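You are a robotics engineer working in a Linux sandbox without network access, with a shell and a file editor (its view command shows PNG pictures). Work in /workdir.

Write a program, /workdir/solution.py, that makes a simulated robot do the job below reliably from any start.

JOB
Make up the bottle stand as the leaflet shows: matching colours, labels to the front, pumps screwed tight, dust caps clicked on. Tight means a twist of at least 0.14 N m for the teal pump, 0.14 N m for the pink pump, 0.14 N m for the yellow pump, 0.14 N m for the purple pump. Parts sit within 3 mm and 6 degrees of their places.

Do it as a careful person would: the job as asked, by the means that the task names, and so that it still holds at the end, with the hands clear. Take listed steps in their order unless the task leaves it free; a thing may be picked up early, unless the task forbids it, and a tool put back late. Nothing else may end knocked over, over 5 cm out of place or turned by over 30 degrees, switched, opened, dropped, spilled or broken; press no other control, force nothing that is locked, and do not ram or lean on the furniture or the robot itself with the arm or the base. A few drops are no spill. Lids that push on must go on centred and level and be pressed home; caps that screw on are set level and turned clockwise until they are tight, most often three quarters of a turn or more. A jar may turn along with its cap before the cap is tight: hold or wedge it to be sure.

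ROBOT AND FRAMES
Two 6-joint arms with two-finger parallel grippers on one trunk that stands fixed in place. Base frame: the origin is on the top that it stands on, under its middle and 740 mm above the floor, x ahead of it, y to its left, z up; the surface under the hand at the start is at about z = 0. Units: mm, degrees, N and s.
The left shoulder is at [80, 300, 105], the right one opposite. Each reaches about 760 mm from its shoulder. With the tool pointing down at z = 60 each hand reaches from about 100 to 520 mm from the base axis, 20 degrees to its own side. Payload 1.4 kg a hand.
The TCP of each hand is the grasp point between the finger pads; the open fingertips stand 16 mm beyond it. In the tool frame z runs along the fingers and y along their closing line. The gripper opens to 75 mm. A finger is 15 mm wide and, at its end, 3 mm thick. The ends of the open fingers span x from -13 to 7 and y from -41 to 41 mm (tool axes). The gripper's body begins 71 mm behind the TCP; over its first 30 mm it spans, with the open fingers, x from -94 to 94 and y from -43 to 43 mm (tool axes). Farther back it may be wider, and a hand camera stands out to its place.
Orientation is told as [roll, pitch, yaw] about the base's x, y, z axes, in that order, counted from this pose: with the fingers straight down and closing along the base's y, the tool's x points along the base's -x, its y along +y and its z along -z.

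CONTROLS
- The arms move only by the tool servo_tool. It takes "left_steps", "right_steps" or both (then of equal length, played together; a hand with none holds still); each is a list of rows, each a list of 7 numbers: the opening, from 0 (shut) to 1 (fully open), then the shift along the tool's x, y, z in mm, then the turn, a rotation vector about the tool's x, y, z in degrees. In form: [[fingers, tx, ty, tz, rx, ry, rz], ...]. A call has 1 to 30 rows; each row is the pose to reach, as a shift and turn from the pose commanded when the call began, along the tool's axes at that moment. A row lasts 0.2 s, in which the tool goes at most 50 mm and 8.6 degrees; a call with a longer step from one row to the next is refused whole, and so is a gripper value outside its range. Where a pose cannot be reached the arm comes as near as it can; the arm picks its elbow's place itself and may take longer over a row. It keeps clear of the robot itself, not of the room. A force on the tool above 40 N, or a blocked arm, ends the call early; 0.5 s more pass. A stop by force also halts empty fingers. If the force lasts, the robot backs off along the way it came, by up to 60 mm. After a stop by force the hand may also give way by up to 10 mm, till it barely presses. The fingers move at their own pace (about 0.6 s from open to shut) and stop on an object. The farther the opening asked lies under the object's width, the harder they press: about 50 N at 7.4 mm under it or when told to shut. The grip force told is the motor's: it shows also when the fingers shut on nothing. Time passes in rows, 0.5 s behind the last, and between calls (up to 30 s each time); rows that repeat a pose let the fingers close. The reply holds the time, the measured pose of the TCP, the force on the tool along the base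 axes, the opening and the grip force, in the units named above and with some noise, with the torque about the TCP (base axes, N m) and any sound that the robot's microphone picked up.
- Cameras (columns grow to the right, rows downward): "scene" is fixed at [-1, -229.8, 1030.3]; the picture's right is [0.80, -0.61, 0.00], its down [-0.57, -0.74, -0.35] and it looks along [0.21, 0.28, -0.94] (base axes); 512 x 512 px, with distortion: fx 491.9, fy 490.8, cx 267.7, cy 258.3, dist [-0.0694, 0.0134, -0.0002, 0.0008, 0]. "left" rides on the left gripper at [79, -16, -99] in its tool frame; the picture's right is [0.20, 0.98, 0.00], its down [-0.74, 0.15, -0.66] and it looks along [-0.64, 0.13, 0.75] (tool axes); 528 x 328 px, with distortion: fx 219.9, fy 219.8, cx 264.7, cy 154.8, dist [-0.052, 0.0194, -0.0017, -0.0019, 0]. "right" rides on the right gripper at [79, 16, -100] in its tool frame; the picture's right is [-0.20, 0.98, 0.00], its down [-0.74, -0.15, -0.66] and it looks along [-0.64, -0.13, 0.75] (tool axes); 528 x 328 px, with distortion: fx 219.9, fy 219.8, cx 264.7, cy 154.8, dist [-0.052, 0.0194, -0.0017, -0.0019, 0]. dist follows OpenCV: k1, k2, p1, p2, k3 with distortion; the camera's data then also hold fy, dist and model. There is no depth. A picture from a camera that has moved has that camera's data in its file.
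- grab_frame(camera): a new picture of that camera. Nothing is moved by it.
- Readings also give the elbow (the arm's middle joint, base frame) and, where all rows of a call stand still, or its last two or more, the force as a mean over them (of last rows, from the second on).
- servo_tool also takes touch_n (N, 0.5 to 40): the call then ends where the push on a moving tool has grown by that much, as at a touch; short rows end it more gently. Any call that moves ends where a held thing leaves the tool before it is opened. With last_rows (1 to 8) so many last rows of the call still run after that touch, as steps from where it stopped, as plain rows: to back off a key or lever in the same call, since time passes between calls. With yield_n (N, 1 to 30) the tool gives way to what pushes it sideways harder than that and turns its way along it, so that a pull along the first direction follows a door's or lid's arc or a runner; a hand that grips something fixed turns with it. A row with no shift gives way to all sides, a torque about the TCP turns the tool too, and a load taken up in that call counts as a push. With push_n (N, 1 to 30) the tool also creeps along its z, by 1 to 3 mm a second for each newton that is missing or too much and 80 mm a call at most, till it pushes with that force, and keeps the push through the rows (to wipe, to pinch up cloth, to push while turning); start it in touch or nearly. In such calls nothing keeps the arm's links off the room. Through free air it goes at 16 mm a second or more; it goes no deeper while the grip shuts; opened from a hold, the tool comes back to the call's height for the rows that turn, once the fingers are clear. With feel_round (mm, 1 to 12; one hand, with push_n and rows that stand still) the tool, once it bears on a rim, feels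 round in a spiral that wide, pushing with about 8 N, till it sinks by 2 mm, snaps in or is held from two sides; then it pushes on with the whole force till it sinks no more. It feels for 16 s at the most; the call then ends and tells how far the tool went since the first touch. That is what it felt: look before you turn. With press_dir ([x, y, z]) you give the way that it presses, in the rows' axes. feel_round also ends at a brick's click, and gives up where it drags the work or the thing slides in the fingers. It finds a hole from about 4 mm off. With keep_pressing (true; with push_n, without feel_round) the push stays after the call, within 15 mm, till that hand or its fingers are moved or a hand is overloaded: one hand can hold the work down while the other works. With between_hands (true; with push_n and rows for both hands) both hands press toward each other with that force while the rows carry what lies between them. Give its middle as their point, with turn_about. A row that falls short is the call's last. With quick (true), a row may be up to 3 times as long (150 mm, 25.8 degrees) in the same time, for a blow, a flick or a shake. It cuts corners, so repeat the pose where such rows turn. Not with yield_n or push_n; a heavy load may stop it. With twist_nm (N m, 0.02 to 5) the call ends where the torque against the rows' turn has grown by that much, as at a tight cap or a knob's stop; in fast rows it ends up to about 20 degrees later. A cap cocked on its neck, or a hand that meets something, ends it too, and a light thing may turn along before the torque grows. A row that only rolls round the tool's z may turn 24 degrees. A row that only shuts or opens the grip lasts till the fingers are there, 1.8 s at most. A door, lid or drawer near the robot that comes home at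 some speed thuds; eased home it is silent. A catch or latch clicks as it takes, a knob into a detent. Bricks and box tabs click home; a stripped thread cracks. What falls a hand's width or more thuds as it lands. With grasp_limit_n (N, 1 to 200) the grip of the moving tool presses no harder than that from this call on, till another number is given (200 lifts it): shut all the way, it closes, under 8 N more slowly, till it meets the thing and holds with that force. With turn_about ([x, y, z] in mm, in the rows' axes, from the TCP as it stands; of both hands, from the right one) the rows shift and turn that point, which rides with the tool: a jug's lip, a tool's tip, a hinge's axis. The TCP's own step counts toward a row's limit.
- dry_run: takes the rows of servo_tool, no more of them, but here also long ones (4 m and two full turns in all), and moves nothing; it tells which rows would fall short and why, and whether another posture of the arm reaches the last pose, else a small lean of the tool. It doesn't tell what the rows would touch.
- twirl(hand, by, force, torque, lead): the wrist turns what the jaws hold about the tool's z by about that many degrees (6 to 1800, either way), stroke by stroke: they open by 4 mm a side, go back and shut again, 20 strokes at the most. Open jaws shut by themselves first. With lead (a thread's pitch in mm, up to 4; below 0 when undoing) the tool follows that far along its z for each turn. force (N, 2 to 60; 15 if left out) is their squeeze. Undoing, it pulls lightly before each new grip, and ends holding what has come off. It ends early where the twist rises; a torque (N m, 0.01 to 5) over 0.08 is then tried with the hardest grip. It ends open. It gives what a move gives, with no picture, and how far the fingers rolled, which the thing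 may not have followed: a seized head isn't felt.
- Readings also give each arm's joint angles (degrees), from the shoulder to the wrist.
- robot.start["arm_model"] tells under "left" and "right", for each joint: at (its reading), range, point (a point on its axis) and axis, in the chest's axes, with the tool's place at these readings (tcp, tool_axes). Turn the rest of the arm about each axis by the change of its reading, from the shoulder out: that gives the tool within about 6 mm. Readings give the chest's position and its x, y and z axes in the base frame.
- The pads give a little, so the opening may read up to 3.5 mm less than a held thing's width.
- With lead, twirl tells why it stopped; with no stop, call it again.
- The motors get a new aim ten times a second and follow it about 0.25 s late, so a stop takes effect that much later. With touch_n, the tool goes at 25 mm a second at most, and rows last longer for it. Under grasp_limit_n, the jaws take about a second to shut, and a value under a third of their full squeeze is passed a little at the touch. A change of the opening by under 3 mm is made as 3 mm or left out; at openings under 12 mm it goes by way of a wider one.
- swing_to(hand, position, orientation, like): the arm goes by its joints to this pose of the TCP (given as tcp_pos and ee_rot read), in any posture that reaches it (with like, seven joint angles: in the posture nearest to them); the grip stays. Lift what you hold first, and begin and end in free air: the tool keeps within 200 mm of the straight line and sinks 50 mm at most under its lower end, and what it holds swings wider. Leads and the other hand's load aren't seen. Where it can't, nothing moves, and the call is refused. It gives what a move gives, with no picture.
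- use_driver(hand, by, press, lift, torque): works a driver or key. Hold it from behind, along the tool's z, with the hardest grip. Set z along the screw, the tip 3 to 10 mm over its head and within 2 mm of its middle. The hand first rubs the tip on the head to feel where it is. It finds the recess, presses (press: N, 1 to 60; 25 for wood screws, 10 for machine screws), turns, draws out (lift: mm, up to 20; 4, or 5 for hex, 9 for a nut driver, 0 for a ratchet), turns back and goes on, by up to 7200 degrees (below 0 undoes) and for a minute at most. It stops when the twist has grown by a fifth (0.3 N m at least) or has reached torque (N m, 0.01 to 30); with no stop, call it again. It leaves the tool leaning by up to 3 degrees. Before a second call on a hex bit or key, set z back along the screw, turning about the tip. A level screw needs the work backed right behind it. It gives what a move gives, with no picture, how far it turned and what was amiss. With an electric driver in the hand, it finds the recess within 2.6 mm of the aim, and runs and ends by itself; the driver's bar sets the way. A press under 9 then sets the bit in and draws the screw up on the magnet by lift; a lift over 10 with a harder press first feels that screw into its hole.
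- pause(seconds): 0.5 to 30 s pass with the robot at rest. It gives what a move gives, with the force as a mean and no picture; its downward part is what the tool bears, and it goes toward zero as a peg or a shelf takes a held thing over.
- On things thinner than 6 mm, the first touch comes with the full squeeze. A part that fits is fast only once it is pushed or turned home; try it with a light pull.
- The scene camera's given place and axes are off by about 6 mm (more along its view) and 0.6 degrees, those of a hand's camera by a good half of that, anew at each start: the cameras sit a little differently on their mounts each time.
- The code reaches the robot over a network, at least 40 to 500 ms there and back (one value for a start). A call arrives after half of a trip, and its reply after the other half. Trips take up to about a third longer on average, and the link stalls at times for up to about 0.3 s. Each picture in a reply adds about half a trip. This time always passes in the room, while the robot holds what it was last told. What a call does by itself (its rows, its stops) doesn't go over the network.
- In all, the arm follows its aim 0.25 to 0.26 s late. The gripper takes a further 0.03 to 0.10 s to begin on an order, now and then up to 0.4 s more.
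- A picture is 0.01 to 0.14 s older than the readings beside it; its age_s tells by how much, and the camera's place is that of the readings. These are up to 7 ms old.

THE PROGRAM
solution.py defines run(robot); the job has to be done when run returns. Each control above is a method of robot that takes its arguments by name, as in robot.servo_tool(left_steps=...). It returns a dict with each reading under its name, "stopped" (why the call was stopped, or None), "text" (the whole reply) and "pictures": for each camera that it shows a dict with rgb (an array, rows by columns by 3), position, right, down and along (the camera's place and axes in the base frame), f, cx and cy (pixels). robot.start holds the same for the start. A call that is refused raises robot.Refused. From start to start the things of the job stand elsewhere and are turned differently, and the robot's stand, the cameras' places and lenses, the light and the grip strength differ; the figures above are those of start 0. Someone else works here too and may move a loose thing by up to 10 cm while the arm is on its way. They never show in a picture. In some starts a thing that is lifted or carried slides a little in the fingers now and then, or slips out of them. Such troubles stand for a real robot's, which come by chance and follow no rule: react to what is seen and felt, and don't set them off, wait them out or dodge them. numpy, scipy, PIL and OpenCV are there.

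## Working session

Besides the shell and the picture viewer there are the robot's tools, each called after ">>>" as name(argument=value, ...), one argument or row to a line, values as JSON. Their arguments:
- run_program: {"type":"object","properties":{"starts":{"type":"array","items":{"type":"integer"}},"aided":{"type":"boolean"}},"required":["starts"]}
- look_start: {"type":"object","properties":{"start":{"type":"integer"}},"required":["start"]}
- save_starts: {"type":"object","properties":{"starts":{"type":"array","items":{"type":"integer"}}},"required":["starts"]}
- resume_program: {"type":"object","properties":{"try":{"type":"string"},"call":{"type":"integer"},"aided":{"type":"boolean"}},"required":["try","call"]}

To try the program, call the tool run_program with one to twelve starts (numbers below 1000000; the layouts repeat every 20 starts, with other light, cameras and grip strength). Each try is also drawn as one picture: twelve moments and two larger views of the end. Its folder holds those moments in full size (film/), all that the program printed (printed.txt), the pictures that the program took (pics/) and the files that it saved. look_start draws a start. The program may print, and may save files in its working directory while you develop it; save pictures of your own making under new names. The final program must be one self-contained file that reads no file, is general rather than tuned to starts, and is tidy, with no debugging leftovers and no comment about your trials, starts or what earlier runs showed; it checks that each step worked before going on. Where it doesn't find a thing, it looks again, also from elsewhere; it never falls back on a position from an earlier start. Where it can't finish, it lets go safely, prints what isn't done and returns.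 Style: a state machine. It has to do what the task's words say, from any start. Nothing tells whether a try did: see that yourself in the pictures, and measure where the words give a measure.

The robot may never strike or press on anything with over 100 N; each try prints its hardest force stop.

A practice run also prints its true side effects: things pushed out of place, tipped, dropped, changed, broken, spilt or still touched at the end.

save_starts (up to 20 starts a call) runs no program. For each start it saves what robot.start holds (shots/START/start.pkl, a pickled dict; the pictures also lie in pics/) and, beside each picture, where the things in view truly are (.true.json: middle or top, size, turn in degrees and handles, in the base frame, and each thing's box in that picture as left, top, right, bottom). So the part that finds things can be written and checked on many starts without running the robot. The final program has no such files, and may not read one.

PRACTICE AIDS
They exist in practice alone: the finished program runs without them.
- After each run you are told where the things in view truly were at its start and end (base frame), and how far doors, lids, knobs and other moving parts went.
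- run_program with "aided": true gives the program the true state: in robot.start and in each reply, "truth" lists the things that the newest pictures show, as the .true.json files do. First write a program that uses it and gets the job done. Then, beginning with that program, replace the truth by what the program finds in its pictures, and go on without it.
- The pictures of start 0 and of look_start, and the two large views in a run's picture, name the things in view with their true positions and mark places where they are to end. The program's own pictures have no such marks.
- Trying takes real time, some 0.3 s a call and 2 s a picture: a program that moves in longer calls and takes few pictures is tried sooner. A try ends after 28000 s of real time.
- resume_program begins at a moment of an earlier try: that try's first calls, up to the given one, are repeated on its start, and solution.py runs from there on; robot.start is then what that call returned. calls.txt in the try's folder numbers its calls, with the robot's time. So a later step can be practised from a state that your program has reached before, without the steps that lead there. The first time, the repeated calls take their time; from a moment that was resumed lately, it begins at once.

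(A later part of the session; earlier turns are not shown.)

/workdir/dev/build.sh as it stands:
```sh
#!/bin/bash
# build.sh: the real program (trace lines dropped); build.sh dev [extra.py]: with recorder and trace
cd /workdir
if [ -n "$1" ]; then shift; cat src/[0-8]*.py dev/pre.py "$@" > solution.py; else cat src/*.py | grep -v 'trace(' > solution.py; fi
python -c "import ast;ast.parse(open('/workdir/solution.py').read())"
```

```bash
cd /workdir; cat src/60_cell.py src/65_planning.py
```

```text
# ---------------------------------------------------------------------------
# The work cell: both arms and what is known of the table
# ---------------------------------------------------------------------------

class HandView(View):
    """A hand camera's picture, with the readings at which it was taken."""

    def __init__(self, arm):
        super().__init__(arm.robot.grab_frame(camera=arm.side)["pictures"][arm.side])
        self.arm, self.q, self.slack = arm, arm.q, arm.slack
        self.given_mount = inverse(arm.as_read(arm.q)) @ self.pose
        self.robot_parts = [Body(hand_solids(round(arm.opening)), arm.tool)]
        self.refresh()

    def refresh(self):
        """Place the camera by the arm's latest calibration."""
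        self.tool = self.robot_parts[0].pose = self.arm.calibration.tool(self.q, self.slack)
        self.pose = self.tool @ self.arm.calibration.mount


class Cell:
    """Looks, travels and keeps track of where the things are."""

    UNSEEN = Body([box(DARK, (100, 900), (-900, 900), (0, 128), edged=False),
                   box(DARK, (480, 900), (-900, 900), (0, 280), edged=False)], np.eye(4))

    def __init__(self, robot):
        self.robot = robot
        self.arms = [Arm(robot, "left"), Arm(robot, "right")]
        self.stand = Thing(stand_solids(), None, STAND, WHITE)
        self.leaflet = Thing(leaflet_solids(), None, LEAFLET, WHITE)
        self.holder = Thing(holder_solids(), None, HOLDER, WOOD)
        self.bottles = [Thing(bottle_solids(colour), None, BOTTLE, colour) for colour in SET_COLOURS]
        self.pumps = [Thing(pump_solids(colour), None, PUMP, colour) for colour in SET_COLOURS]
        self.caps = [Thing(cap_solids(GREY), None, CAP, GREY) for _ in SET_COLOURS]
        self.things = [self.leaflet, *self.bottles, *self.pumps, self.holder, *self.caps]
        self.surveyed = False

    def known(self, *without):
        """All things at rest whose place is known, but for those given."""
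        without += tuple(arm.load for arm in self.arms)
        return [thing for thing in (self.stand, *self.things) if not thing.lost and thing not in without]

    def other(self, arm):
        return self.arms[arm is self.arms[0]]

    def room(self, arm, opening, without=(), load=None, hold=None):
        bodies = self.known(*without) if self.surveyed else [self.UNSEEN]
        return Room(arm, self.other(arm), bodies, opening, load, hold)

    # Moving about

    def move(self, arm, goal):
        arm.strayed()
        room = self.room(arm, max(arm.opening, arm.grip), load=arm.load, hold=arm.hold)
        waypoints = room.route(arm.q, goal)
        if waypoints is None:
            raise Setback(f"no clear way for the {arm.side} arm")
        arm.drive([q + arm.trim for q in (*waypoints, goal, goal)], 0.7 if arm.load else 1.0)
        if arm.strayed():
            arm.drive([goal] * 3)

    def park(self, arm):
        if abs(arm.q - arm.home).max() > 4:
            self.move(arm, arm.home)

    def travel(self, arm, goal):
        """Take one arm to these joint angles by a clear way, with the other one parked."""
        self.park(self.other(arm))
        self.move(arm, goal)

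    # Looking

    def look(self, arm):
        """Take a picture, and note by it how the load sits and where the hand is."""
        view = HandView(arm)
        if arm.load:
            self.sight_load(view)
        self.sight_stand(view)
        return view

    def sight_load(self, view):
        """Find how the part sits in the fingers. It may have sunk; a turn needs strong evidence."""
        arm = view.arm
        pads = standing(apply(view.tool, PAD), bearing(view.tool[:3, 1]) - 90)
        solids = arm.load.solids + [tube_solid()] * (arm.load.kind is PUMP)

        def fitted(sunk, turned, spread):
            guess = raised(pads, -sunk) @ turn(1, turned) @ inverse(pads) @ view.tool @ arm.hold
            return fit_body(Body(solids, guess), [view], self.known(), spread, (4, 2, 2), pads)

        def better(fit, rivals, margin):
            rival = max(rivals, key=lambda other: other.support)
            return rival if rival.support > fit.support + margin else fit

        sinking, slipping = (0, 0.5, 1, 0, 0, 0), (1, 0.5, 2, 0, 3, 0)
        best = fitted(0, 0, sinking)
        if best.support < 0.75:
            best = better(best, [fitted(sunk, 0, sinking) for sunk in (-4, 4, 8, 13)], 0.1)
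        if best.support < 0.4:
            best = better(best, [fitted(sunk, turned, slipping) for sunk in (0, 5, 10)
                                 for turned in (0, 10, -10, 22, -22)], 0.3)
        trace("load", to_vector(inverse(pads) @ best.pose @ inverse(view.tool @ arm.hold) @ pads), best.matched, best.expected, arm.opening, tilt_of(best.pose))
        if best.support > 0.3:
            arm.hold = inverse(view.tool) @ best.pose
        view.robot_parts.append(Body(solids, view.tool @ arm.hold))

    def sight_stand(self, view):
        """Correct the arm's calibration by the stand, where the view shows it."""
        calibration, others, fit = view.arm.calibration, self.known(self.stand), None
        view.refresh()
        doubt = calibration.doubt(view.q)
        if doubt[3:].max() < 1:
            fit = fit_body(self.stand, [view], others, 5 * doubt, (6, 4, 2, 2), view.pose)
        if self.surveyed and fit: trace("stand", to_vector(inverse(self.stand.pose) @ fit.pose), fit.matched, fit.expected)
        if fit is None or fit.support < 0.65:
            missing = not self.surveyed or fit is not None and fit.expected > 150 and fit.support < 0.45
            fit = spot_stand(view, self.stand, self.in_stand()) if missing else None
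        if fit is not None and fit.matched > 50:
            camera = self.stand.pose @ inverse(fit.pose) @ view.pose
            if (abs(to_vector(inverse(view.pose) @ camera)) < 6 * doubt + [8, 8, 8, 2, 2, 2]).all():
                calibration.learn(view.q, view.slack, camera, fit.information)
                view.refresh()
            elif self.surveyed:
                self.follow_stand(levelled(fit.pose))

    def in_stand(self):
        return [thing for thing in self.known(self.stand) if self.stand.underlies(thing.middle)]

    def follow_stand(self, where):
        change = where @ inverse(self.stand.pose)
        for thing in (*self.in_stand(), self.stand):
            thing.pose = change @ thing.pose
        raise Setback("the stand has been moved")

    def viewpoint(self, arm, thing, side):
        """The cost and the joints of a near, free sight of a thing from the bearing `side`."""
        sights = unit(np.array([(0, -0.35, 1), (0, 0, 1), (0.55, -0.35, 1), (-0.55, -0.35, 1)]))
        targets = apply(arm.calibration.mount, np.vstack([way * sights for way in (170, 215, 270, 340, 420)]))
        turns = tool_pose((0, 0, 0), *np.mgrid[0:360:20, -12:25:12].reshape(2, -1))
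        tools = (shift(thing.middle) @ turns[:, None] @ shift(-targets)).reshape(-1, 4, 4)
        joints = arm.calibration.joints(tools)
        ways = apply(tools, arm.calibration.mount[:3, 3]) - thing.middle
        cost = (norm(ways) / 70 + angle_between(ways, apply(turn(2, side), (1, 0, 1.2))) / 12
                + abs(joints - arm.q).max(1) / 200)
        cost[(joint_margin(joints) < 2) | (tools[:, 2, 3] < 125)] = np.inf
        for other in self.known(thing):
            origin, rays = apply(inverse(other.pose), thing.middle), unit(ways) @ other.pose[:3, :3]
            cost += 3 * np.any([solid.depth(origin, rays) < norm(ways) for solid in other.solids], 0)
        best = np.argsort(cost)[:120]
        cost = np.where(self.room(arm, FULL_OPENING).free(joints[best]), cost[best], np.inf)
        return cost.min(), joints[best[cost.argmin()]]

    def look_from(self, thing, *sides):
        """A close look at a thing from one of these bearings, by whichever arm suits."""
        options = [(*self.viewpoint(arm, thing, side), arm) for arm in self.arms for side in sides]
        cost, joints, arm = min(options, key=lambda option: option[0])
        if not np.isfinite(cost):
            raise Setback(f"no hand can get a look at the {thing.name}")
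        arm.grip = FULL_OPENING
        self.travel(arm, joints)
        return self.look(arm)

    def note_changes(self, view):
        """Count as lost the things that the view no longer has in their places."""
        gone = [thing for thing in self.known(self.stand, self.leaflet, *self.in_stand())
                if shown_gone(thing, view, self.known(thing))]
        for thing in gone:
            thing.lost = True
        return gone

    def examine(self, thing):
        """Look closely at where a thing is believed to be, from several sides, and place it anew."""
        thing.lost, others = True, self.known(thing)
        views = [self.look_from(thing, side) for side in (115, 180, 245)]
        score, found = best_fit([Thing(thing.solids, thing.pose, thing.kind, thing.colour)], views, others, LOOSE)
        if score < 0.6:
            found = search(thing, Votes(views), others)
        if found is not None:
            thing.take_place_of(found)

    def find_again(self, thing):
        """Look for a lost thing where it was, and then all over the table."""
        if thing.pose is not None:
            self.examine(thing)
        views = []
        for arm in self.arms[::1 if thing.kind is BOTTLE else -1]:
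            if thing.lost:
                views += self.sweep(arm)
                self.find_things(views, [thing])
                if not thing.lost and thing.kind.fallen:
                    self.examine(thing)

    def sweep(self, arm):
        """Pictures of the table all round one arm."""
        poses = np.array([lookout(18 * step, 0, 2 if step % 2 else 18) for step in range(4, -5, -1)]
                         + [lookout(heading, 105, 5) for heading in (-60, -15, 30)]
                         + [lookout(heading, -105, 5) for heading in (-30, 15, 60)])
        arm.grip = FULL_OPENING
        views = []
        for q in poses[self.room(arm, FULL_OPENING).free(poses)]:
            self.travel(arm, q)
            views.append(HandView(arm))
        return views

    @staticmethod
    def find_mount(arm, views):
        """Find where the camera truly sits on the hand, from the outline of the fingers."""
        given = views[0].given_mount
        for view in views:
            view.pose, view.robot_parts[0].pose = given, shift(-1000 * Z)
        fingers = Body(hand_solids(round(arm.opening)), np.eye(4))
        fit = fit_body(fingers, views, [], (3.5, 3.5, 3.5, 0.35, 0.35, 0.35), (20, 12, 6, 3, 2), given)
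        arm.calibration.mount = inverse(fit.pose) @ given
        for view in views:
            view.refresh()

    def find_stand(self, views):
        """Place the stand by the picture that shows it best; all else is then measured from it."""
        fits = [spot_stand(view, self.stand, []) for view in views]
        fits = [(fit.matched * (1 if isinstance(view, HandView) else 10), fit.pose)
                for view, fit in zip(views, fits) if fit is not None and abs(fit.pose[2, 3]) < 70]
        if not fits:
            raise Setback("the stand is not to be seen")
        self.stand.pose, self.stand.lost = levelled(max(fits, key=lambda entry: entry[0])[1]), False

    def calibrate(self, arm, count=11):
        """Look at the stand from postures that differ as much as can be."""
        poses = np.random.default_rng(0).uniform([-85, -45, 45, -20, -28, -110],
                                                 [85, 55, 150, 85, 28, 110], (40000, 6))
        tools = arm.calibration.tool(poses)
        poses = poses[(abs(tools[:, 2, 3] - 200) < 35) & (tools[:, 2, 2] < -0.8)]
        room = self.room(arm, FULL_OPENING)
        poses = poses[(room.clearance(poses) > TRAVEL_CLEARANCE + 8) & (room.elbow_room(poses) > 5)]
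        top = apply(self.stand.pose, np.mgrid[-50:40:3j, -135:135:8j, 34:35].reshape(3, -1).T)
        local = apply(inverse(arm.calibration.tool(poses) @ arm.calibration.mount), top)
        across, down = (local[..., axis] / np.maximum(local[..., 2], 1) for axis in (0, 1))
        shown = ((abs(across) < 1.1) & (down > -0.68) & (down < np.where(abs(across) < 0.2, 0.35, -0.15)))
        poses = poses[shown.mean(1) >= 0.75 * shown.mean(1).max()]
        chosen, views = [arm.q], []
        for _ in range(count):
            gaps = norm((poses[:, None] - np.array(chosen)) * [1, 1, 1, 1, 1.5, 0.7])
            chosen.append(poses[gaps.min(1).argmax()])
        for q in sorted(chosen[1:], key=lambda q: q[5]):
            self.travel(arm, q)
            views.append(self.look(arm))
        return views

    def find_things(self, views, things):
        for view in views:
            view.refresh()
        votes = Votes(views)
        for thing in things:
            found = search(thing, votes, self.known(thing))
            if found is not None:
                thing.take_place_of(found)

    def survey(self):
        """Calibrate both arms on the stand and find all things."""
        for arm in self.arms:
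            arm.slide(shift(45 * Z) @ arm.tool @ turn(1, -10), 20)
        views = []
        for arm in self.arms:
            seen = self.sweep(arm)
            self.find_mount(arm, seen)
            views += seen
        self.find_stand([View(self.robot.grab_frame(camera="scene")["pictures"]["scene"]), *views])
        for view in nearest_views(self.stand.middle, views, len(views)):
            self.sight_stand(view)
        for arm in reversed(self.arms):
            views += self.calibrate(arm)
        self.find_things(views, self.things)
        self.surveyed = True


# ---------------------------------------------------------------------------
# Choosing an arm and a grasp
# ---------------------------------------------------------------------------

FINGER_GAP = 8.0                        # on each side of a part, before gripping and after letting go
HOVER = 16.0                            # under a carried part, before it is let down
LEANS = np.r_[-165:-120:15, -120:120:7.5, 120:181:15]      # of the fingers against a part's axis
RELAY_COST = 5.0
MOST_CANDIDATES = 150
STROKE_STEP = 7.0                       # degrees a row when screwing


@dataclass
class Plan:
    arm: Arm
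    grasp: np.ndarray       # the tool in the part's frame
    goal: np.ndarray        # the part's pose at the end
    final: bool             # False if the part is only put down for another grasp
    cost: float


def grasp_of(kind, lean, yaw):
    """Steep grasps serve fallen parts; they use the very tips, to stay off the table."""
    tips = tool_pose((0, 0, 0), 0, lean) @ shift(-PAD - 3 * Z * (abs(lean) > 40))
    dip = -apply(tips, [(x, 0, z) for z, xs, _ in FINGER_SECTIONS[:2] for x in xs])[:, 2].min()
    return standing((kind.tip_height + min(dip, 10 if abs(lean) < 85 else 4)) * Z, yaw) @ tips


def spins_of(kind):
    """The turns that leave a part as it is."""
    return turn(2, np.arange(0, 360, 15 if kind.round else 360))


def approach(thing, where, tools):
    """The way up from each grasp, along the finger faces, that takes open fingers clear of a part."""
    closing, top = tools[..., :3, 1], apply(where, thing.corners)[:, 2].max()
    return (top - apply(tools, PAD)[..., 2:] + 22) * unit(Z - closing * closing[..., 2:])


def withdrawal(thing):
    """The way along which a part comes free of where it rests."""
    if thing.kind is PUMP and tilt_of(thing.pose) < 55:
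        return (TUBE_LENGTH + 18) * thing.pose[:3, 2]
    return 40 * Z


def posture_cost(q, tools):
    """How awkward each run of postures is; inf if one is out of reach."""
    margin = joint_margin(q).min(-1)
    return (np.where(margin > 0, 2 * np.exp(-margin.clip(0) / 3), np.inf)
            + (q[..., 0, 5] / 130) ** 2 + ((180 - tilt_of(tools)) / 32) ** 2)


def strain(room, tools, ways):
    """How hard it is for an arm to be at each pose and to move off it along the ways given."""
    offsets = np.stack([np.broadcast_to(share * way, (len(tools), 3))
                        for way in ways for share in (0, 0.15, 0.5, 1)], 1)
    result = np.full(len(tools), np.inf)
    able = np.flatnonzero((tilt_of(tools) > 88) & (abs(tools[:, 2, 1]) < 0.7))
    q = room.arm.calibration.joints(shift(offsets[able]) @ tools[able, None])
    cost = posture_cost(q, tools[able])
    able, q, cost = able[cost < 9], q[cost < 9], cost[cost < 9]
    gaps = room.clearance(q)
    result[able] = (cost + (5 - room.elbow_room(q).min(1)).clip(0) / 10
                    + np.where(gaps.min(1) > 1.5, 6 * np.exp(-gaps[:, 1:4].min(1).clip(0) / 4), np.inf))
    return result


def relay_spots(cell, thing):
    """Roomy patches of the table: one handy for each arm, and one for both."""
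    spots = apply(cell.stand.pose, np.mgrid[-180:130:25, -385:390:35, 0:1].reshape(3, -1).T)
    gaps = np.min([other.distance(spots + 20 * Z) for other in cell.known(thing)], 0)
    left, right = (((norm(spots - arm.foot[:3, 3]) - 340) / 90) ** 2 for arm in cell.arms)
    best = {np.argmin(reach + 20 * np.exp(-gaps / 35)) for reach in (left, right, np.maximum(left, right))}
    return [spots[index] for index in sorted(best) if gaps[index] > 65]


def relay_poses(cell, thing):
    """Poses in which a part could wait for another grasp."""
    kind = thing.kind
    rests = list(kind.fallen) if tilt_of(thing.pose) > 55 or kind is PUMP else []
    if kind is BOTTLE:
        rests = [rest @ turn(2, yaw) for rest in rests for yaw in range(0, 360, 90)]
        rests += list(turn(2, np.arange(0, 360, 30)))
    if kind is CAP:
        rests += kind.rests
    return [shift(spot) @ rest for spot in relay_spots(cell, thing) for rest in rests]


class Mover:
    """Weighs the ways to take a part to a goal. Its tables run by arm, grasp and spin."""

    def __init__(self, cell, thing, without=()):
        self.cell, self.thing = cell, thing
        self.spins = spins_of(thing.kind)
        self.grasps = np.array([grasp_of(thing.kind, lean, yaw) for lean in LEANS
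                                for yaw in range(0, 360, 360 if thing.kind.round else 90)])
        self.rooms = [cell.room(arm, thing.kind.width + 2 * FINGER_GAP, [thing, *without]) for arm in cell.arms]

    def strains(self, where, way):
        tools = (where @ self.spins @ self.grasps[:, None]).reshape(-1, 4, 4)
        costs = [strain(room, tools, [approach(self.thing, where, tools), way]) for room in self.rooms]
        return np.reshape(costs, (len(self.rooms), len(self.grasps), len(self.spins)))

    def allowed(self, arm, where, grasp):
        self.cell.park(self.cell.other(arm))
        tool = where @ grasp
        return arm.allows(tool) and arm.allows(shift(approach(self.thing, where, tool)) @ tool)

    @staticmethod
    def costs_to_go(leaving):
        """The cost of putting the part down in each pose and of getting it on to the first pose."""
        totals = leaving + np.r_[0, np.full(len(leaving) - 1, np.inf)][:, None, None]
        for _ in range(4):
            totals[1:] = leaving[1:] + RELAY_COST + (leaving[1:] + totals.min(0)).min((1, 2), keepdims=True)
        return totals

    def plan(self, goal, drop):
        """The first move of the easiest way to let the part down by `drop` into its goal."""
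        taking = self.strains(self.thing.pose, withdrawal(self.thing))
        ends, leaving = [goal], [self.strains(goal, (drop + HOVER) * Z)]
        for _ in range(MOST_CANDIDATES):
            if len(ends) == 1 and (taking.min(-1) + leaving[0].min(-1)).min() > RELAY_COST + 2 and taking.min() < np.inf:
                ends += relay_poses(self.cell, self.thing)
                leaving += [self.strains(where, 40 * Z) for where in ends[1:]]
            totals = taking.min(-1) + self.costs_to_go(np.min(leaving, -1))
            if not np.isfinite(totals.min()):
                break
            end, side, index = np.unravel_index(totals.argmin(), totals.shape)
            arm, grasp = self.cell.arms[side], self.grasps[index]
            first, last = taking[side, index].argmin(), leaving[end][side, index].argmin()
            if not self.allowed(arm, self.thing.pose, self.spins[first] @ grasp):
                taking[side, index, first] = np.inf
            elif not self.allowed(arm, ends[end], self.spins[last] @ grasp):
                leaving[end][side, index, last] = np.inf
            else:
                trace("plan", self.thing.name, arm.side, LEANS[index * len(LEANS) // len(self.grasps)], totals.min(), end)
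                return Plan(arm, self.spins[first] @ grasp, ends[end] @ self.spins[last - first],
                            end == 0, totals.min())
        raise Setback(f"no grasp takes the {self.thing.name} to its place")


def dealt_caps(cell, goals):
    """The caps are all alike: order them so that each is easy to take to its goal."""
    costs = np.zeros((len(goals), len(cell.caps)))
    mover = Mover(cell, cell.caps[0], cell.bottles + cell.pumps + cell.caps)
    leaving = np.array([mover.strains(goal, 40 * Z).min(-1) for goal in goals])
    for index, cap in enumerate(cell.caps):
        if not cap.lost:
            costs[:, index] = (leaving + mover.strains(cap.pose, 40 * Z).min(-1)).min((1, 2))
    return [cell.caps[index] for index in linear_sum_assignment(np.minimum(costs, 12) ** 2)[1]]


@dataclass
class Stance:
    """How a hand works on a part in the stand: with `point` on the part's axis, and leaning."""
    arm: Arm
    point: np.ndarray
    lean: float
    yaws: np.ndarray        # clockwise through its stroke

    def hand(self, place, yaws=None):
        yaws = self.yaws[len(self.yaws) // 2] if yaws is None else yaws
        return tool_pose(place, yaws, self.lean) @ shift(-self.point)

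    def hover(self, place):
        return self.arm.eased(self.hand(place))


def plan_stance(cell, thing, place, point, opening, leans, longest):
    """The easiest stance at a place on a thing, with a stroke of up to `longest` degrees."""
    options = []
    for arm, lean in itertools.product(cell.arms, leans):
        away = place - arm.foot[:3, 3]
        yaws = bearing(away) + np.arange(126, -127, -STROKE_STEP)
        hands = Stance(arm, point, lean, yaws).hand(place, yaws)
        cost = strain(cell.room(arm, opening, [thing]), hands, [12 * Z]) + norm(away) / 100
        for first, last in itertools.combinations_with_replacement(range(len(yaws)), 2):
            span, worst = yaws[first] - yaws[last], cost[first:last + 1].max()
            if min(longest, 21) <= span <= longest and np.isfinite(worst):
                options.append((worst - span / 30, Stance(arm, point, lean, yaws[first:last + 1])))
    if not options:
        raise Setback(f"no hand can work on the {thing.name}")
    return min(options, key=lambda option: option[0])[1]
```

```bash
cd /workdir; cat src/70_job.py src/90_main.py
```

```text
# ---------------------------------------------------------------------------
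# The job, as a state machine
# ---------------------------------------------------------------------------

class State(enum.Enum):
    """Each state is handled by the method of Job that its value names."""
    SURVEY = "survey"
    CHOOSE = "choose"
    LOCATE = "locate"
    REACH = "reach"
    PICK = "pick"
    CARRY = "carry"
    LOWER = "lower"
    RELEASE = "release"
    SCREW = "screw"
    PRESS = "press"
    CHECK = "check"
    REVIEW = "review"
    RECOVER = "recover"
    LET_GO = "let_go"
    FINISH = "finish"
    END = None


@dataclass
class Fitting:
    """Heights of a part over the origin of what bears it, and what follows once it is set on."""
    set_on: float
    home: float
    catches: dict               # heights over set_on at which it may catch, and its play at each
    then: State

    @property
    def depth(self):
        return self.set_on - self.home


FITTINGS = {BOTTLE: Fitting(11.0, 11.0, {23: 1.6}, State.CHECK),
            PUMP: Fitting(78.0, 70.5, {70: 3.5, 8: 1.2}, State.SCREW),
            CAP: Fitting(20.3, 19.2, {27: 3.5, 5: 1.4}, State.PRESS)}
# Aims to try, in steps of the play; a part's place is least sure across the closing line (y)
AIMS = np.array([(x, 0, 0) for x in (0, -1, 1, -2, 2)] + [(x, y, 0) for x in (0, -1.5, 1.5) for y in (1, -1)]
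                + [(x, 0, 0) for x in (-3, 3, -4, 4)])
FARTHEST_AIM = 7.5
HEIGHT_TOLERANCE = 3.7
AWKWARD = 3.0               # the cost of a plan
SCREW_SQUEEZE, SCREW_OPENING, SCREW_GRIP_HEIGHT = 30.0, 39.0, 14.0
THREAD_PITCH, MOST_TURNS, TIGHT_TWIST = 2.5, 5, 0.25
PRESS_OPENING, PRESS_FORCES = 12.0, (8, 14, 18, 22, 26, 30, 33)
MOST_RELAYS, SETBACKS_PER_STEP, SETBACKS_IN_ALL = 8, 8, 45


@dataclass(eq=False)
class Step:
    """One part that has to go on what bears it."""
    part: Thing
    bearer: Thing
    offset: float = 0.0         # along the bearer's y axis
    needs: "Step" = None
    turned: float = 0.0         # degrees by which the part has been screwed on
    fastened: bool = False      # the twist got firm, or the click was heard
    done: bool = False
    setbacks: int = 0
    put_off: bool = False       # its grasp was awkward, so its neighbours go first
    relays: int = 0
    trouble: str = "what it goes on is not ready"

    @property
    def fitting(self):
        return FITTINGS[self.part.kind]

    @property
    def home(self):
        return self.bearer.pose @ shift([0, self.offset, self.fitting.home])

    @property
    def ready(self):
        return not self.done and self.setbacks < SETBACKS_PER_STEP and (self.needs is None or self.needs.done)

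    @property
    def joined(self):
        """Whether the part is on what bears it and has been worked on there; it can't be lifted off."""
        return bool(self.fastened or self.turned) and norm((self.part.pose - self.home)[:3, 3] * [2, 2, 1]) < 24

    def seats(self, part, highest):
        """Whether the part, as given, sits the right way round on its place, at most so high over home."""
        off = to_vector(inverse(self.home) @ part.pose)
        return (norm(off[:2]) < 6 and -HEIGHT_TOLERANCE < off[2] < highest + HEIGHT_TOLERANCE
                and tilt_of(part.pose) < 12 and (part.kind.round or part.label_known and abs(off[5]) < 20))


class Job:
    def __init__(self, robot):
        self.robot, self.cell = robot, Cell(robot)
        self.steps = [Step(bottle, self.cell.stand, (1.5 - bottle.colour) * POCKET_PITCH)
                      for bottle in self.cell.bottles]
        for parts in (self.cell.pumps, self.cell.caps):
            self.steps += [Step(part, below.part, needs=below) for part, below in zip(parts, self.steps[-4:])]
        self.step = self.plan = self.origin = self.stance = self.spot = None
        self.arm = self.cell.arms[0]
        self.setbacks = 0

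    def run(self):
        state = State.SURVEY
        while state is not State.END:
            try:
                state = getattr(self, state.value)()
            except (Setback, self.robot.Refused) as trouble:
                print(f"{state.value}: {trouble}")
                self.setbacks += 1
                if self.step:
                    self.step.setbacks, self.step.trouble = self.step.setbacks + 1, str(trouble)
                state = State.RECOVER if self.setbacks < SETBACKS_IN_ALL + 5 else State.FINISH

    # Finding the work

    def survey(self):
        self.cell.survey()
        goals = [raised(step.home, FITTINGS[PUMP].home + FITTINGS[CAP].set_on) for step in self.steps[:4]]
        for step, cap in zip(self.steps[-4:], dealt_caps(self.cell, goals)):
            step.part = cap
        return State.CHOOSE

    def choose(self):
        """Bottles, then pumps, then caps; of these, the one that has given the least trouble."""
        if self.setbacks >= SETBACKS_IN_ALL:
            return State.FINISH
        ready = [step for step in self.steps if step.ready]
        self.step = min((step for step in ready if step.part.kind is ready[0].part.kind),
                        key=lambda step: (step.setbacks // 2, step.put_off), default=None)
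        return State.LOCATE if self.step else State.REVIEW

    def locate(self):
        """Find whatever is lost, and which way a bottle's label faces."""
        cell, step, part = self.cell, self.step, self.step.part
        for thing in cell.things:
            if thing.lost and (thing is part or not thing.searched_in_vain):
                cell.find_again(thing)
                thing.searched_in_vain = thing.lost
        if part.lost:
            raise Setback(f"the {part.name} is nowhere to be seen")
        for _ in range(3):
            if not part.label_known:
                likeliest = np.argsort(-part.clues)[:2]
                self.confirm(cell.look_from(part, *(bearing(-part.pose[:3, 0]) + 90 * likeliest)), LEVEL)
        if step.seats(part, step.fitting.depth):
            return step.fitting.then
        if step.joined:
            raise Setback(f"the {part.name} sits askew")
        if step.relays > MOST_RELAYS:
            raise Setback(f"the {part.name} gets no nearer to its place")
        step.turned, step.fastened = 0.0, False
        return State.REACH

    def confirm(self, view, spread):
        """Place the part anew by one view, or count it as lost."""
        part = self.step.part
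        score, found = refit(part, [view], self.cell.known(part), spread)
        trace("confirm", part.name, score, to_vector(inverse(part.pose) @ found.pose), found.clues)
        if score < FAIR:
            part.lost = True
            raise Setback(f"the {part.name} is not where it was")
        part.pose, part.clues = found.pose, found.clues

    # Moving a part

    def reach(self):
        """Bring the open hand over the part, and see that nothing has been moved meanwhile."""
        cell, part, fitting = self.cell, self.step.part, self.step.fitting
        plan = self.plan = Mover(cell, part).plan(raised(self.step.home, fitting.depth), max(fitting.catches))
        if plan.cost > AWKWARD and not self.step.put_off:
            self.step.put_off = True
            return State.CHOOSE
        arm = self.arm = plan.arm
        planned = part.pose @ plan.grasp
        hover = shift(approach(part, part.pose, planned)) @ planned
        stations = [arm.calibration.joints(hover)]
        high = arm.calibration.joints(raised(hover, 85))
        arm.grip = part.kind.width + 2 * FINGER_GAP
        if hover[2, 3] < 100 and joint_margin(high) > 0 and cell.room(arm, arm.grip).free(high):
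            stations.insert(0, high)
        sight = None
        for station in stations:
            cell.travel(arm, station)
            view = cell.look(arm)
            gone = cell.note_changes(view)
            if gone:
                raise Setback(f"the {gone[0].name} is not where it was")
            if len(Outline(view, part, cell.known(part)).points) > 30:
                sight = view
        if sight:
            self.confirm(sight, UNTILTED)
        moved = to_vector(inverse(planned) @ part.pose @ plan.grasp)
        if norm(moved[:3]) > 7 or norm(moved[3:]) > 8:
            raise Setback(f"the {part.name} does not stand as planned for")
        return State.PICK

    def pick(self):
        arm, part = self.arm, self.step.part
        tool = part.pose @ self.plan.grasp
        arm.slide(tool, 6)
        if arm.settle(tool, PAD, 1.2, 3) > 4:
            raise Setback(f"the fingers do not get round the {part.name}")
        arm.set_grip(0, grasp_limit_n=part.kind.squeeze)
        arm.take_load(part, self.plan.grasp)
        self.origin = part.pose
        self.feel_load()
        arm.slide(arm.eased(shift(withdrawal(part)) @ tool))
        self.feel_load()
        self.cell.look(arm)
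        return State.CARRY

    def feel_load(self):
        if not self.arm.holding:
            raise Setback(f"the {self.arm.load.name} is not between the fingers")

    def catches(self):
        if self.plan.final:
            return self.step.fitting.catches
        return {TUBE_LENGTH: 3.0} if self.arm.load.kind is PUMP and tilt_of(self.plan.goal) < 55 else {}

    def leading_point(self, height):
        """The point of the held part, in the tool frame, that has to find its way at this height."""
        return apply(self.arm.hold, -TUBE_LENGTH * Z * (height > TUBE_LENGTH - 15))

    def hand_for(self, height, offset=0 * Z):
        """The tool pose that puts the held part so high over its goal."""
        tool = shift(offset) @ raised(self.plan.goal, height) @ inverse(self.arm.hold)
        return self.arm.eased(tool, self.leading_point(height))

    def height(self):
        return (self.arm.tool @ self.arm.hold)[2, 3] - self.plan.goal[2, 3]

    def carry(self):
        """Take the part over its goal, turned to suit the way in which it sits in the fingers."""
        arm, kind = self.arm, self.arm.load.kind
        hover = max(self.catches(), default=0) + HOVER
        goals = self.plan.goal @ spins_of(kind)
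        tools = goals @ inverse(arm.hold)
        costs = strain(self.cell.room(arm, kind.width + 2 * FINGER_GAP), tools,
                       [approach(arm.load, self.plan.goal, tools) / 2, hover * Z / 2])
        trace("carry", costs[0], costs.min())
        if costs[0] > costs.min() + 3:
            self.plan.goal = goals[costs.argmin()]
        if self.plan.final and not np.isfinite(costs.min()):
            raise Setback(f"the {arm.load.name} sits too far askew in the fingers")
        self.cell.travel(arm, arm.calibration.joints(self.hand_for(hover)))
        self.feel_load()
        return State.LOWER

    def aim(self):
        """See the held part and what it goes on in one picture, and shift the goal to suit."""
        self.feel_load()
        view, step, bearer = self.cell.look(self.arm), self.step, self.step.bearer
        if self.plan.final and bearer is not self.cell.stand:
            fit = fit_body(bearer, [view], self.cell.known(bearer), (0.5, 0.5, 0.3, 0, 0, 0.5), (5, 3, 2))
            trace("aim", to_vector(inverse(bearer.pose) @ fit.pose), fit.matched, fit.expected)
            if fit.support > 0.4:
                moved = fit.pose[:3, 3] - bearer.pose[:3, 3]
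                self.plan.goal[:3, 3] = apply(step.home, step.fitting.depth * Z) + moved

    def lower(self):
        """Let the part down, past each height at which it may catch, till it is borne."""
        arm = self.arm
        arm.sounds = ""
        self.aim()
        for catch, play in self.catches().items():
            self.descend(catch + 8, 8)
            self.pass_catch(catch, play)
        self.descend(-4, 9)
        trace("down", self.height(), arm.force)
        return State.RELEASE

    def descend(self, height, lag):
        """Go down by short stretches, as long as the part follows."""
        for level in np.linspace(self.height(), height, int(abs(self.height() - height) / 16) + 2)[1:]:
            self.arm.slide(self.hand_for(level), 4)
            if self.height() > level + lag:
                raise Setback(f"the {self.arm.load.name} does not go all the way down")

    def pass_catch(self, catch, play):
        arm, below, passed = self.arm, max(catch - 10, -4), max(catch - 4, 3)
        offsets = apply(turn(2, bearing(arm.tool[:3, 1]) - 90), play * AIMS)
        for offset in offsets[norm(offsets) <= FARTHEST_AIM]:
            self.aim()
            arm.settle(self.hand_for(catch + 4, offset), self.leading_point(catch), 0.6)
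            arm.slide(self.hand_for(below, offset), 3)
            trace("catch", catch, *apply(turn(2, 90 - bearing(arm.tool[:3, 1])), [offset, (arm.tool @ arm.hold - self.plan.goal)[:3, 3]]).ravel(), arm.force)
            if self.height() > passed:
                arm.wobble(self.hand_for(below, offset))
                trace("wobbled", self.height(), arm.force)
            if self.height() <= passed:
                return
            arm.slide(self.hand_for(catch + 6, offset), 4)
        raise Setback(f"the {arm.load.name} catches on the {self.step.bearer.name}")

    def release(self):
        arm, part = self.arm, self.arm.load
        self.feel_load()
        tool = self.hand_for(0)
        arm.slide(tool)
        arm.set_grip(part.kind.width + 2 * FINGER_GAP)
        part.pose, arm.load = self.plan.goal, None
        arm.slide(arm.eased(shift(approach(part, part.pose, tool)) @ tool))
        if self.plan.final:
            self.step.fastened = part.kind is CAP and arm.heard_click()
            return self.step.fitting.then
        self.step.relays += 1
        return State.CHOOSE

    # Fastening

    def take_stance(self, height, point, opening, leans, longest):
        """Bring a hand over the part that was set on; tells how high over home the part sits."""
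        cell, step = self.cell, self.step
        self.stance = plan_stance(cell, step.part, apply(step.home, height * Z), point, opening, leans, longest)
        arm = self.arm = self.stance.arm
        joints, arm.grip = arm.calibration.joints(self.stand_off()), FULL_OPENING
        cell.travel(arm, joints)
        seat = self.inspect(step.fitting.depth)
        self.spot, arm.grip = apply(step.home, [*seat[:2], height]), opening
        cell.travel(arm, joints)
        arm.set_grip(opening, grasp_limit_n=200)
        trace("stance", arm.side, self.stance.lean, len(self.stance.yaws))
        return seat[2]

    def stand_off(self):
        step = self.step
        return self.stance.hover(apply(step.home, (step.fitting.depth + step.part.kind.height + 22) * Z))

    def screw(self):
        """Turn the pump clockwise, stroke by stroke, till two strokes running meet a firm twist."""
        step = self.step
        proud = self.take_stance(SCREW_GRIP_HEIGHT, PAD, SCREW_OPENING, (0, 8, 15, 22), 196)
        arm, yaws = self.arm, self.stance.yaws
        to_start = yaws[len(yaws) // 2::-1]
        arm.slide(self.screwing_hand(to_start[0]), 6)
        arm.settle(self.screwing_hand(to_start[0]), PAD, 1.0, 3)
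        if step.fastened and proud > HEIGHT_TOLERANCE:
            self.unscrew(to_start)
        arm.follow(self.screwing_hand(to_start))
        firm_strokes = 0
        while firm_strokes < 2:
            if step.turned > 360 * MOST_TURNS:
                step.turned -= 360
                raise Setback(f"the {step.part.name} turns without getting tight")
            firm_strokes = firm_strokes + 1 if self.stroke(yaws) else 0
        trace("turned", step.turned, arm.trim)
        step.fastened, step.part.pose = True, step.home
        arm.follow(self.screwing_hand(to_start[::-1]))
        arm.slide(self.stand_off())
        return State.CHECK

    def unscrew(self, yaws):
        """Turn back a pump that got firm before it was home, so that its thread can start anew."""
        while self.step.turned > -90:
            self.stroke(yaws)
        self.step.turned, self.step.fastened = 0.0, False

    def thread_left(self):
        depth = self.step.fitting.depth
        return np.clip(depth - self.step.turned * THREAD_PITCH / 360, 0, depth)

    def screwing_hand(self, yaws, push=0.0):
        return self.stance.hand(self.spot + (self.thread_left() - push) * Z, yaws)

    def stroke(self, yaws):
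        """Grip, turn through the headings, let go and turn back; tells whether the twist got firm."""
        arm, rows, firm = self.arm, 0, False
        arm.set_grip(0, grasp_limit_n=SCREW_SQUEEZE)
        if abs(arm.opening - PUMP.width) > 4.5:
            raise Setback(f"the fingers miss the collar of the {self.step.part.name}")
        trace("stroke", self.step.turned, arm.opening, arm.torque[2], arm.force)
        while rows < len(yaws) - 1 and not firm:
            headings = yaws[rows + 1:rows + (10 if rows and self.thread_left() > 0.5 else 4)]
            self.step.turned += yaws[rows] - headings[-1]
            arm.follow(self.screwing_hand(headings, 2.5 * (yaws[1] < yaws[0])))
            rows, firm = rows + len(headings), arm.torque[2] >= TIGHT_TWIST
            trace("twist", arm.torque[2], arm.opening, arm.force)
        arm.set_grip(SCREW_OPENING)
        arm.follow(self.screwing_hand(yaws[rows::-1]))
        return firm

    def press(self):
        """Press the cap with the fingertips, harder and harder, till it is heard to click."""
        step = self.step
        self.take_stance(CAP_HEIGHT + step.fitting.depth, NAIL, PRESS_OPENING, (10, 16, 22, 28), 0)
        arm, touch = self.arm, self.stance.hand(self.spot)
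        arm.slide(raised(touch, 6))
        arm.settle(raised(touch, 6), NAIL)
        joints, arm.sounds = arm.calibration.joints(touch) + arm.trim, ""
        for force in PRESS_FORCES:
            if not step.fastened:
                arm.drive(np.linspace(arm.command, joints + arm.give(joints, -force * Z, NAIL), 4)[1:])
                trace("press", force, arm.force, apply(arm.tool, NAIL) - self.spot, arm.sounds)
                step.fastened = arm.heard_click()
        arm.drive(np.linspace(arm.command, joints, 4)[1:])
        arm.slide(self.stand_off())
        arm.set_grip(FULL_OPENING)
        if not step.fastened:
            raise Setback(f"the cap does not click onto the {step.bearer.name}")
        return State.CHECK

    # Checking

    def inspect(self, highest, sides=(None, 165, 205)):
        """See that the part sits at most so high over home, and tell its shift from there.
        A doubt is settled by more looks from other sides."""
        cell, step, part = self.cell, self.step, self.step.part
        for side in sides:
            view = cell.look_from(part, side) if side else cell.look(self.arm)
            guess = Thing(part.solids, levelled(step.home, part.pose[2, 3]), part.kind, part.colour)
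            score, found = refit(guess, [view], cell.known(part), (0.5, 0.5, 6, 0.3, 0.3, 1))
            trace("seat", part.name, score, to_vector(inverse(step.home) @ found.pose), found.clues)
            if score > FAIR and step.seats(found, highest):
                return apply(inverse(step.home), found.pose[:3, 3])
        part.lost = True
        raise Setback(f"the {part.name} does not sit as it should")

    def check(self):
        self.inspect(0.0)
        self.step.part.pose, self.step.done = self.step.home, True
        return State.CHOOSE

    def review(self):
        """Look again at the topmost part in each pocket; a step that no longer holds is taken up again."""
        covered = [step.needs for step in self.steps if step.done or step.joined]
        for step in self.steps:
            if step.done and step not in covered:
                self.step, step.done = step, False
                self.inspect(0.0, (180, 150, 210))
                step.done = True
        return State.FINISH

    # Setbacks and the end

    def recover(self):
        """Get the hand clear; a part that it still holds is tried again, or else put back."""
        arm, step = self.arm, self.step
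        if not self.cell.surveyed:
            return State.SURVEY if self.setbacks < 3 else State.FINISH
        if arm.load:
            arm.set_grip(0)
            if not arm.holding:
                arm.lose_load()
        if not arm.load:
            arm.set_grip(min(max(arm.opening + 12, arm.grip), FULL_OPENING))
        self.rise(arm)
        if not arm.load:
            return State.CHOOSE
        if step.setbacks > SETBACKS_PER_STEP or self.setbacks >= SETBACKS_IN_ALL:
            return State.LET_GO
        if step.setbacks % 2 == 0:
            self.plan.goal, self.plan.final = self.origin, False
        self.cell.look(arm)
        return State.CARRY

    def rise(self, arm):
        """Lift the hand straight up till it is clear, as far as the arm allows."""
        tools = np.array([arm.eased(tool) for tool in raised(arm.tool, np.arange(0, 101, 10))])
        joints = arm.calibration.joints(tools)
        gaps = self.cell.room(arm, arm.opening, load=arm.load, hold=arm.hold).clearance(joints)
        merit = np.minimum(gaps, 12) + np.minimum(tools[:, 2, 3], 150) / 100 - 100 * (joint_margin(joints) < 0)
        arm.slide(tools[merit.argmax()])

    def let_go(self):
        """Lay a part that will go neither on nor back on the nearest free patch of the table."""
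        arm = self.arm
        room = self.cell.room(arm, FULL_OPENING, load=arm.load, hold=arm.hold)
        spheres = placed(arm.tool, room.spheres)
        ways = np.mgrid[-160:161:40, -200:201:40, 0:1].reshape(3, -1).T
        joints = arm.calibration.joints(shift(ways + (3 - (spheres[:, 2] - spheres[:, 3]).min()) * Z) @ arm.tool)
        joints = joints[(joint_margin(joints) > 0) & (room.clearance(joints) > 2) & (room.elbow_room(joints) > 0)]
        if len(joints) and self.step.setbacks <= SETBACKS_PER_STEP + 2 and self.setbacks <= SETBACKS_IN_ALL + 2:
            self.cell.travel(arm, joints[room.length(joints, arm.q).argmin()])
        arm.set_grip(FULL_OPENING)
        arm.lose_load()
        self.rise(arm)
        return State.CHOOSE

    def finish(self):
        for arm in (self.arm, self.cell.other(self.arm)):
            try:
                self.cell.park(arm)
            except (Setback, self.robot.Refused) as trouble:
                print(f"finish: {trouble}")
        for step in self.steps:
            if not step.done:
                print(f"Not done: {step.part.name} on the {step.bearer.name} ({step.trouble}).")
        if all(step.done for step in self.steps):
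            print("The bottle stand is made up.")
        return State.END


def run(robot):
    Job(robot).run()
```

```bash
cd /workdir; dev/build.sh; grep -c . solution.py; grep -n trace solution.py; cp solution.py tmp/real_v1.py; cat dev/pre.py; cat dev/drop.py; cat dev/t37.py; cat dev/mock.py; df -h /workdir | tail -1; du -sh runs
```

```text
1786
import pickle, time, traceback, os
np.set_printoptions(precision=2,suppress=True,linewidth=200)
TRACE=[]; REC=[None]
def trace(*a):
    TRACE.append('%d '%len(REC[0].log)+' '.join('%.2f'%x if isinstance(x,float) else ' '.join(str(x).split()) for x in a))
_print=print
SAID=[]
def print(*a):
    trace('##',*a); SAID.append(1)
    if len(SAID)<5 or 'made up' in a[0] or 'Error' in a[0]: _print(len(REC[0].log),a[0][-700:] if 'Error' in a[0] else a[0][:130])
class Recorder:
    def __init__(s,robot): s.r=robot; s.start=robot.start; s.Refused=robot.Refused; s.log=[]; REC[0]=s
    def __getattr__(s,n):
        def f(**k):
            r=getattr(s.r,n)(**k); s.log.append((n,k,r))
            odd=[l for l in r['text'].split('\n') if n=='servo_tool' and not l.startswith(('left','right','chest','time','stops so'))]
            if odd: trace('!!',odd)
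            return r
        return f
    def save(s): pickle.dump((s.start,s.log),open('log.pkl','wb')); open('trace.txt','w').write('\n'.join(TRACE)+'\n')
def main(robot): Job(robot).run()
def run(robot):
    rec=Recorder(robot)
    try: main(rec)
    except Exception: print(traceback.format_exc()[-700:])
    rec.save()
# dev only: lets parts fall, to practise the recovery
def main(robot):
    job=Job(robot); rng=np.random.default_rng(int(abs(robot.start['pictures']['left']['f'])*1000)); seen={}; raw=robot.r
    def servo(**k):
        arm=job.arm; key=arm.side+'_steps'; part=arm.load; st=[f.name for f in traceback.extract_stack()]
        if part is not None and key in k and ('carry' in st or 'lower' in st):
            when=seen.setdefault(part,rng.choice(['carry','lower','no'],p=DROP[part.kind.name]))
            if when in st and (when=='carry' or rng.random()<.5):
                seen[part]='no'; n=rng.integers(len(k[key])); rows=[list(r) for r in k[key][:n+1]]; rows+=[[(part.kind.width+8)/75]+rows[-1][1:]]*2
                C=arm.as_read(arm.command)@from_vector(rows[-1][1:]); r=Recorder.__getattr__(robot,'servo_tool')(**{key:rows})
                T=pose(Rotation.from_euler('xyz',r[arm.side+'_ee_rot'],degrees=True).as_matrix(),r[arm.side+'_tcp_pos'])@DOWN
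                raw.servo_tool(**{key:[[rows[-1][0],*to_vector(inverse(C)@T).tolist()]]}); r['stopped']='DROP '+part.name; return r
        return Recorder.__getattr__(robot,'servo_tool')(**k)
    robot.servo_tool=servo; job.run()
DROP={'bottle':[.4,.1,.5],'pump':[.35,.1,.55],'dust cap':[.4,.1,.5]}
# planning for random fallen parts
from mock import *
Arm.allows=lambda s,t:True; Cell.park=lambda s,a:None
for n in map(int,sys.argv[1:]):
    if n>19 and n<99: continue
    c,views,true=surveyed(n%100); del views; rng=np.random.default_rng(n)
    for t,p in zip(c.things,pickle.load(open(f'/workdir/tmp/found{n%100}.pkl','rb'))): t.pose=p; t.lost=False
    out=[]; t0=time.time()
    for things,z,z1,drop in ((c.bottles,11,11,23),(c.pumps,89,81.5,70),(c.caps,101.8,100.7,27)):
        K=rng.integers(4)
        for k,t in enumerate(things):
            G=c.stand.pose@shift([0,(1.5-k)*68,0]); s=''
            if k==K:
                P0=t.pose
                while True:
                    p=(P0+rng.random()*(G-P0))[:2,3]+rng.normal(0,50,2); rest=t.kind.fallen[0]@turn(2,90*rng.integers(4))
                    if t.kind is CAP and rng.random()<.4: rest=shift(33.2*Z)@turn(0,180)
                    t.pose=standing([*p,0],rng.random()*360)@rest
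                    if Room.gap(placed(t.pose,load_spheres(t)),c.known(t))>0: break
                s='(%d,%d)'%tuple(p)
                for _ in range(6):
                    try: p=Mover(c,t).plan(raised(G,z),drop)
                    except Setback: s+='NONE%d gap%.0f'%(np.isfinite(Mover(c,t).strains(t.pose,40*Z)).sum(),Room.gap(placed(t.pose,np.array([[*t.solids[0].centre,0]])),c.known(t))); break
                    a=p.arm; T=t.pose@p.grasp; q=a.calibration.joints(shift(approach(t,t.pose,T))@T)
                    if c.room(a,t.kind.width+16).route(a.home,q) is None: s+='NOWAY'
                    a.load=t
                    if c.room(a,t.kind.width,load=t,hold=inverse(p.grasp)).route(a.calibration.joints(shift(withdrawal(t))@T),a.calibration.joints(raised(p.goal@p.grasp,drop*p.final+16))) is None: s+='NOCARRY'
                    a.load=None
                    s+='%s%.0f/%.0f:%.0f'%(p.arm.side[0],180-tilt_of(T),180-tilt_of(p.goal@p.grasp),p.cost); t.pose=p.goal
                    if p.final: break
                    s+='>'
                out.append(s)
            t.pose=raised(G,z1)
    print(n,' | '.join(out),round(time.time()-t0),flush=True)
from lib import *
TR=pickle.load(open('/workdir/tmp/truth.pkl','rb'))
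CID={v:k for k,v in SET_COLOURS.items()}
def true_things(T):
    out=[]
    for t in T:
        n=t['name']; P=standing(t['centre'][:2]+[0],t['yaw']+90); c=CID.get(n.split()[0])
        if 'leaflet' in n: out.append(Thing(leaflet_solids(),P@shift(-96*X),LEAFLET,WHITE))
        elif 'stand' in n: out.append(Thing(stand_solids(),P@shift(7.7*X),Kind('stand',[],[]),WHITE))
        elif 'holder' in n: out.append(Thing(holder_solids(),P@turn(2,-90),HOLDER,WOOD))
        elif 'bottle' in n: out.append(Thing(bottle_solids(c),P,BOTTLE,c))
        elif 'pump' in n: out.append(Thing(pump_solids(c),P@shift(76*Z),PUMP,c))
        elif 'cap' in n: out.append(Thing(cap_solids(GREY),P,CAP,GREY))
    return out
RGB=np.array([(40,130,125),(220,120,140),(215,175,50),(95,65,150),(215,212,205),(135,148,158),(45,45,45),(150,110,70),(92,112,140)],float)
class Mock:
    class Refused(Exception): pass
    def __init__(s,n):
        s.start=pickle.load(open(f'/workdir/shots/{n}/start.pkl','rb')); s.things=true_things(TR[n]); rng=np.random.default_rng(n); s.calls=0; s.pics=0; s.t=0
        s.cmd={};s.cal={};s.given={};s.open={}
        for side in ('left','right'):
            a=Arm(s,side); s.cmd[side]=a.as_read(a.q); s.given[side]=a.calibration.mount; s.open[side]=75.
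            c=a.calibration; c.values[:6]+=rng.normal(0,[.5,.5,.5,2.5,1.5,2.5]); c.values[13:16]+=rng.normal(0,[8,3,2]); c.mount=c.mount@from_vector(rng.normal(0,[3,3,3,.2,.2,.2])); s.cal[side]=c
    def tool(s,side): c=s.cal[side]; return c.tool(arm_joints(inverse(c.foot)@s.cmd[side]))
    def reply(s,stopped=None):
        r=dict(stopped=stopped,text='',time_s=s.t); s.calls+=1
        for side,T in s.cmd.items():
            r.update({side+'_tcp_pos':T[:3,3],side+'_ee_rot':Rotation.from_matrix((T@DOWN)[:3,:3]).as_euler('xyz',degrees=True),side+'_opening':s.open[side],side+'_ft_force':[0,0,0],side+'_torque':[0,0,0]})
        return r
    def servo_tool(s,**k):
        for side in s.cmd:
            rows=k.get(side+'_steps')
            if rows:
                assert len(rows)<=30; R=np.array(rows); d=np.diff(np.vstack([0*R[0],R]),axis=0); assert norm(d[:,1:4]).max()<50
                Ts=from_vector(np.vstack([0*R[0],R])[:,1:]); assert norm(to_vector(inverse(Ts[:-1])@Ts[1:])[:,3:]).max()<8.6
                s.cmd[side]=s.cmd[side]@from_vector(rows[-1][1:]); s.open[side]=75*rows[-1][0]; s.t+=.7+.2*len(rows)
        return s.reply()
    def grab_frame(s,camera):
        p=dict(s.start['pictures'][camera]); v=View(p); s.pics+=1
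        if camera!='scene':
            G=s.cmd[camera]@s.given[camera]; p.update(right=G[:3,0],down=G[:3,1],along=G[:3,2],position=G[:3,3]); v.pose=s.tool(camera)@s.cal[camera].mount
        px=np.moveaxis(np.mgrid[:v.size[1],:v.size[0]],0,-1)[...,::-1].reshape(-1,2).astype(float)
        d,c,o=v.cast(px,s.things+[Body(hand_solids(round(s.open[a])),s.tool(a)) for a in s.cmd])
        p['rgb']=RGB[c].reshape(v.image.shape).astype(np.uint8); return dict(pictures={camera:p})
class Replay:
    class Refused(Exception): pass
    def __init__(s,d): s.start,s.log=pickle.load(open(glob.glob(f'/workdir/runs/{d}/log.pkl')[0],'rb')); s.i=0
    def __getattr__(s,n):
        def f(**k):
            if s.i>=len(s.log): raise EOFError('end of log')
            m,kk,r=s.log[s.i]; s.i+=1
            if m!=n: raise EOFError(f'call {s.i}: {n} instead of {m}')
            return r
        return f
def compare(c,true):
    S=[t for t in true if t.kind.name=='stand'][0]; W=S.pose@inverse(c.stand.pose); out=[]
    for t in c.things:
        U=[u for u in true if u.name==t.name]
        if t.pose is None: out.append(t.name+' MISSING'+str(len(U))); continue
        if not U: out.append(t.name+' EXTRA'); continue
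        P=W@t.pose; u=min(U,key=lambda u:norm(u.pose[:3,3]-P[:3,3])); e=norm(u.pose[:3,3]-P[:3,3]); a=0 if t.kind.round else wrap(bearing(P[:3,0])-bearing(u.pose[:3,0]),180 if t.kind is HOLDER else 360)
        out.append('%.0f'%e+('' if t.kind.round else '/%.0f'%a))
    return 'anchor %.0f/%.1f '%(norm(S.pose[:3,3]-c.stand.pose[:3,3]),bearing(W[:3,0]))+' '.join(out)
if __name__=='__main__':
    for n in sys.argv[1:]:
        r=Mock(int(n)); c=Cell(r); t=time.time(); c.survey(); print(n,compare(c,r.things),[len(a.calibration.sightings) for a in c.arms],r.calls,r.pics,round(time.time()-t))
def surveyed(n):
    d=pickle.load(open(f'/workdir/tmp/sv{n}.pkl','rb'))
    class R: start=d['start']
    r=R(); c=Cell(r); c.stand.pose=d['stand']; c.stand.lost=False; views=[]
    for a,k in zip(c.arms,d['cal']): a.calibration.__dict__.update(k)
    for p,side,q,slack in d['views']:
        a=c.arms[side=='right']; a.q,a.slack=q,slack; r.grab_frame=lambda camera:dict(pictures={camera:p}); views.append(HandView(a))
    true=true_things(d['truth']); S=[t for t in true if t.kind.name=='stand'][0]; W=c.stand.pose@inverse(S.pose)
    for t in true: t.pose=W@t.pose
    for a in c.arms: a.q=a.command=a.home
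    c.surveyed=True
    return c,views,true
/dev/vda        252G  8.5G   73G  11% /
5.8G	runs
```

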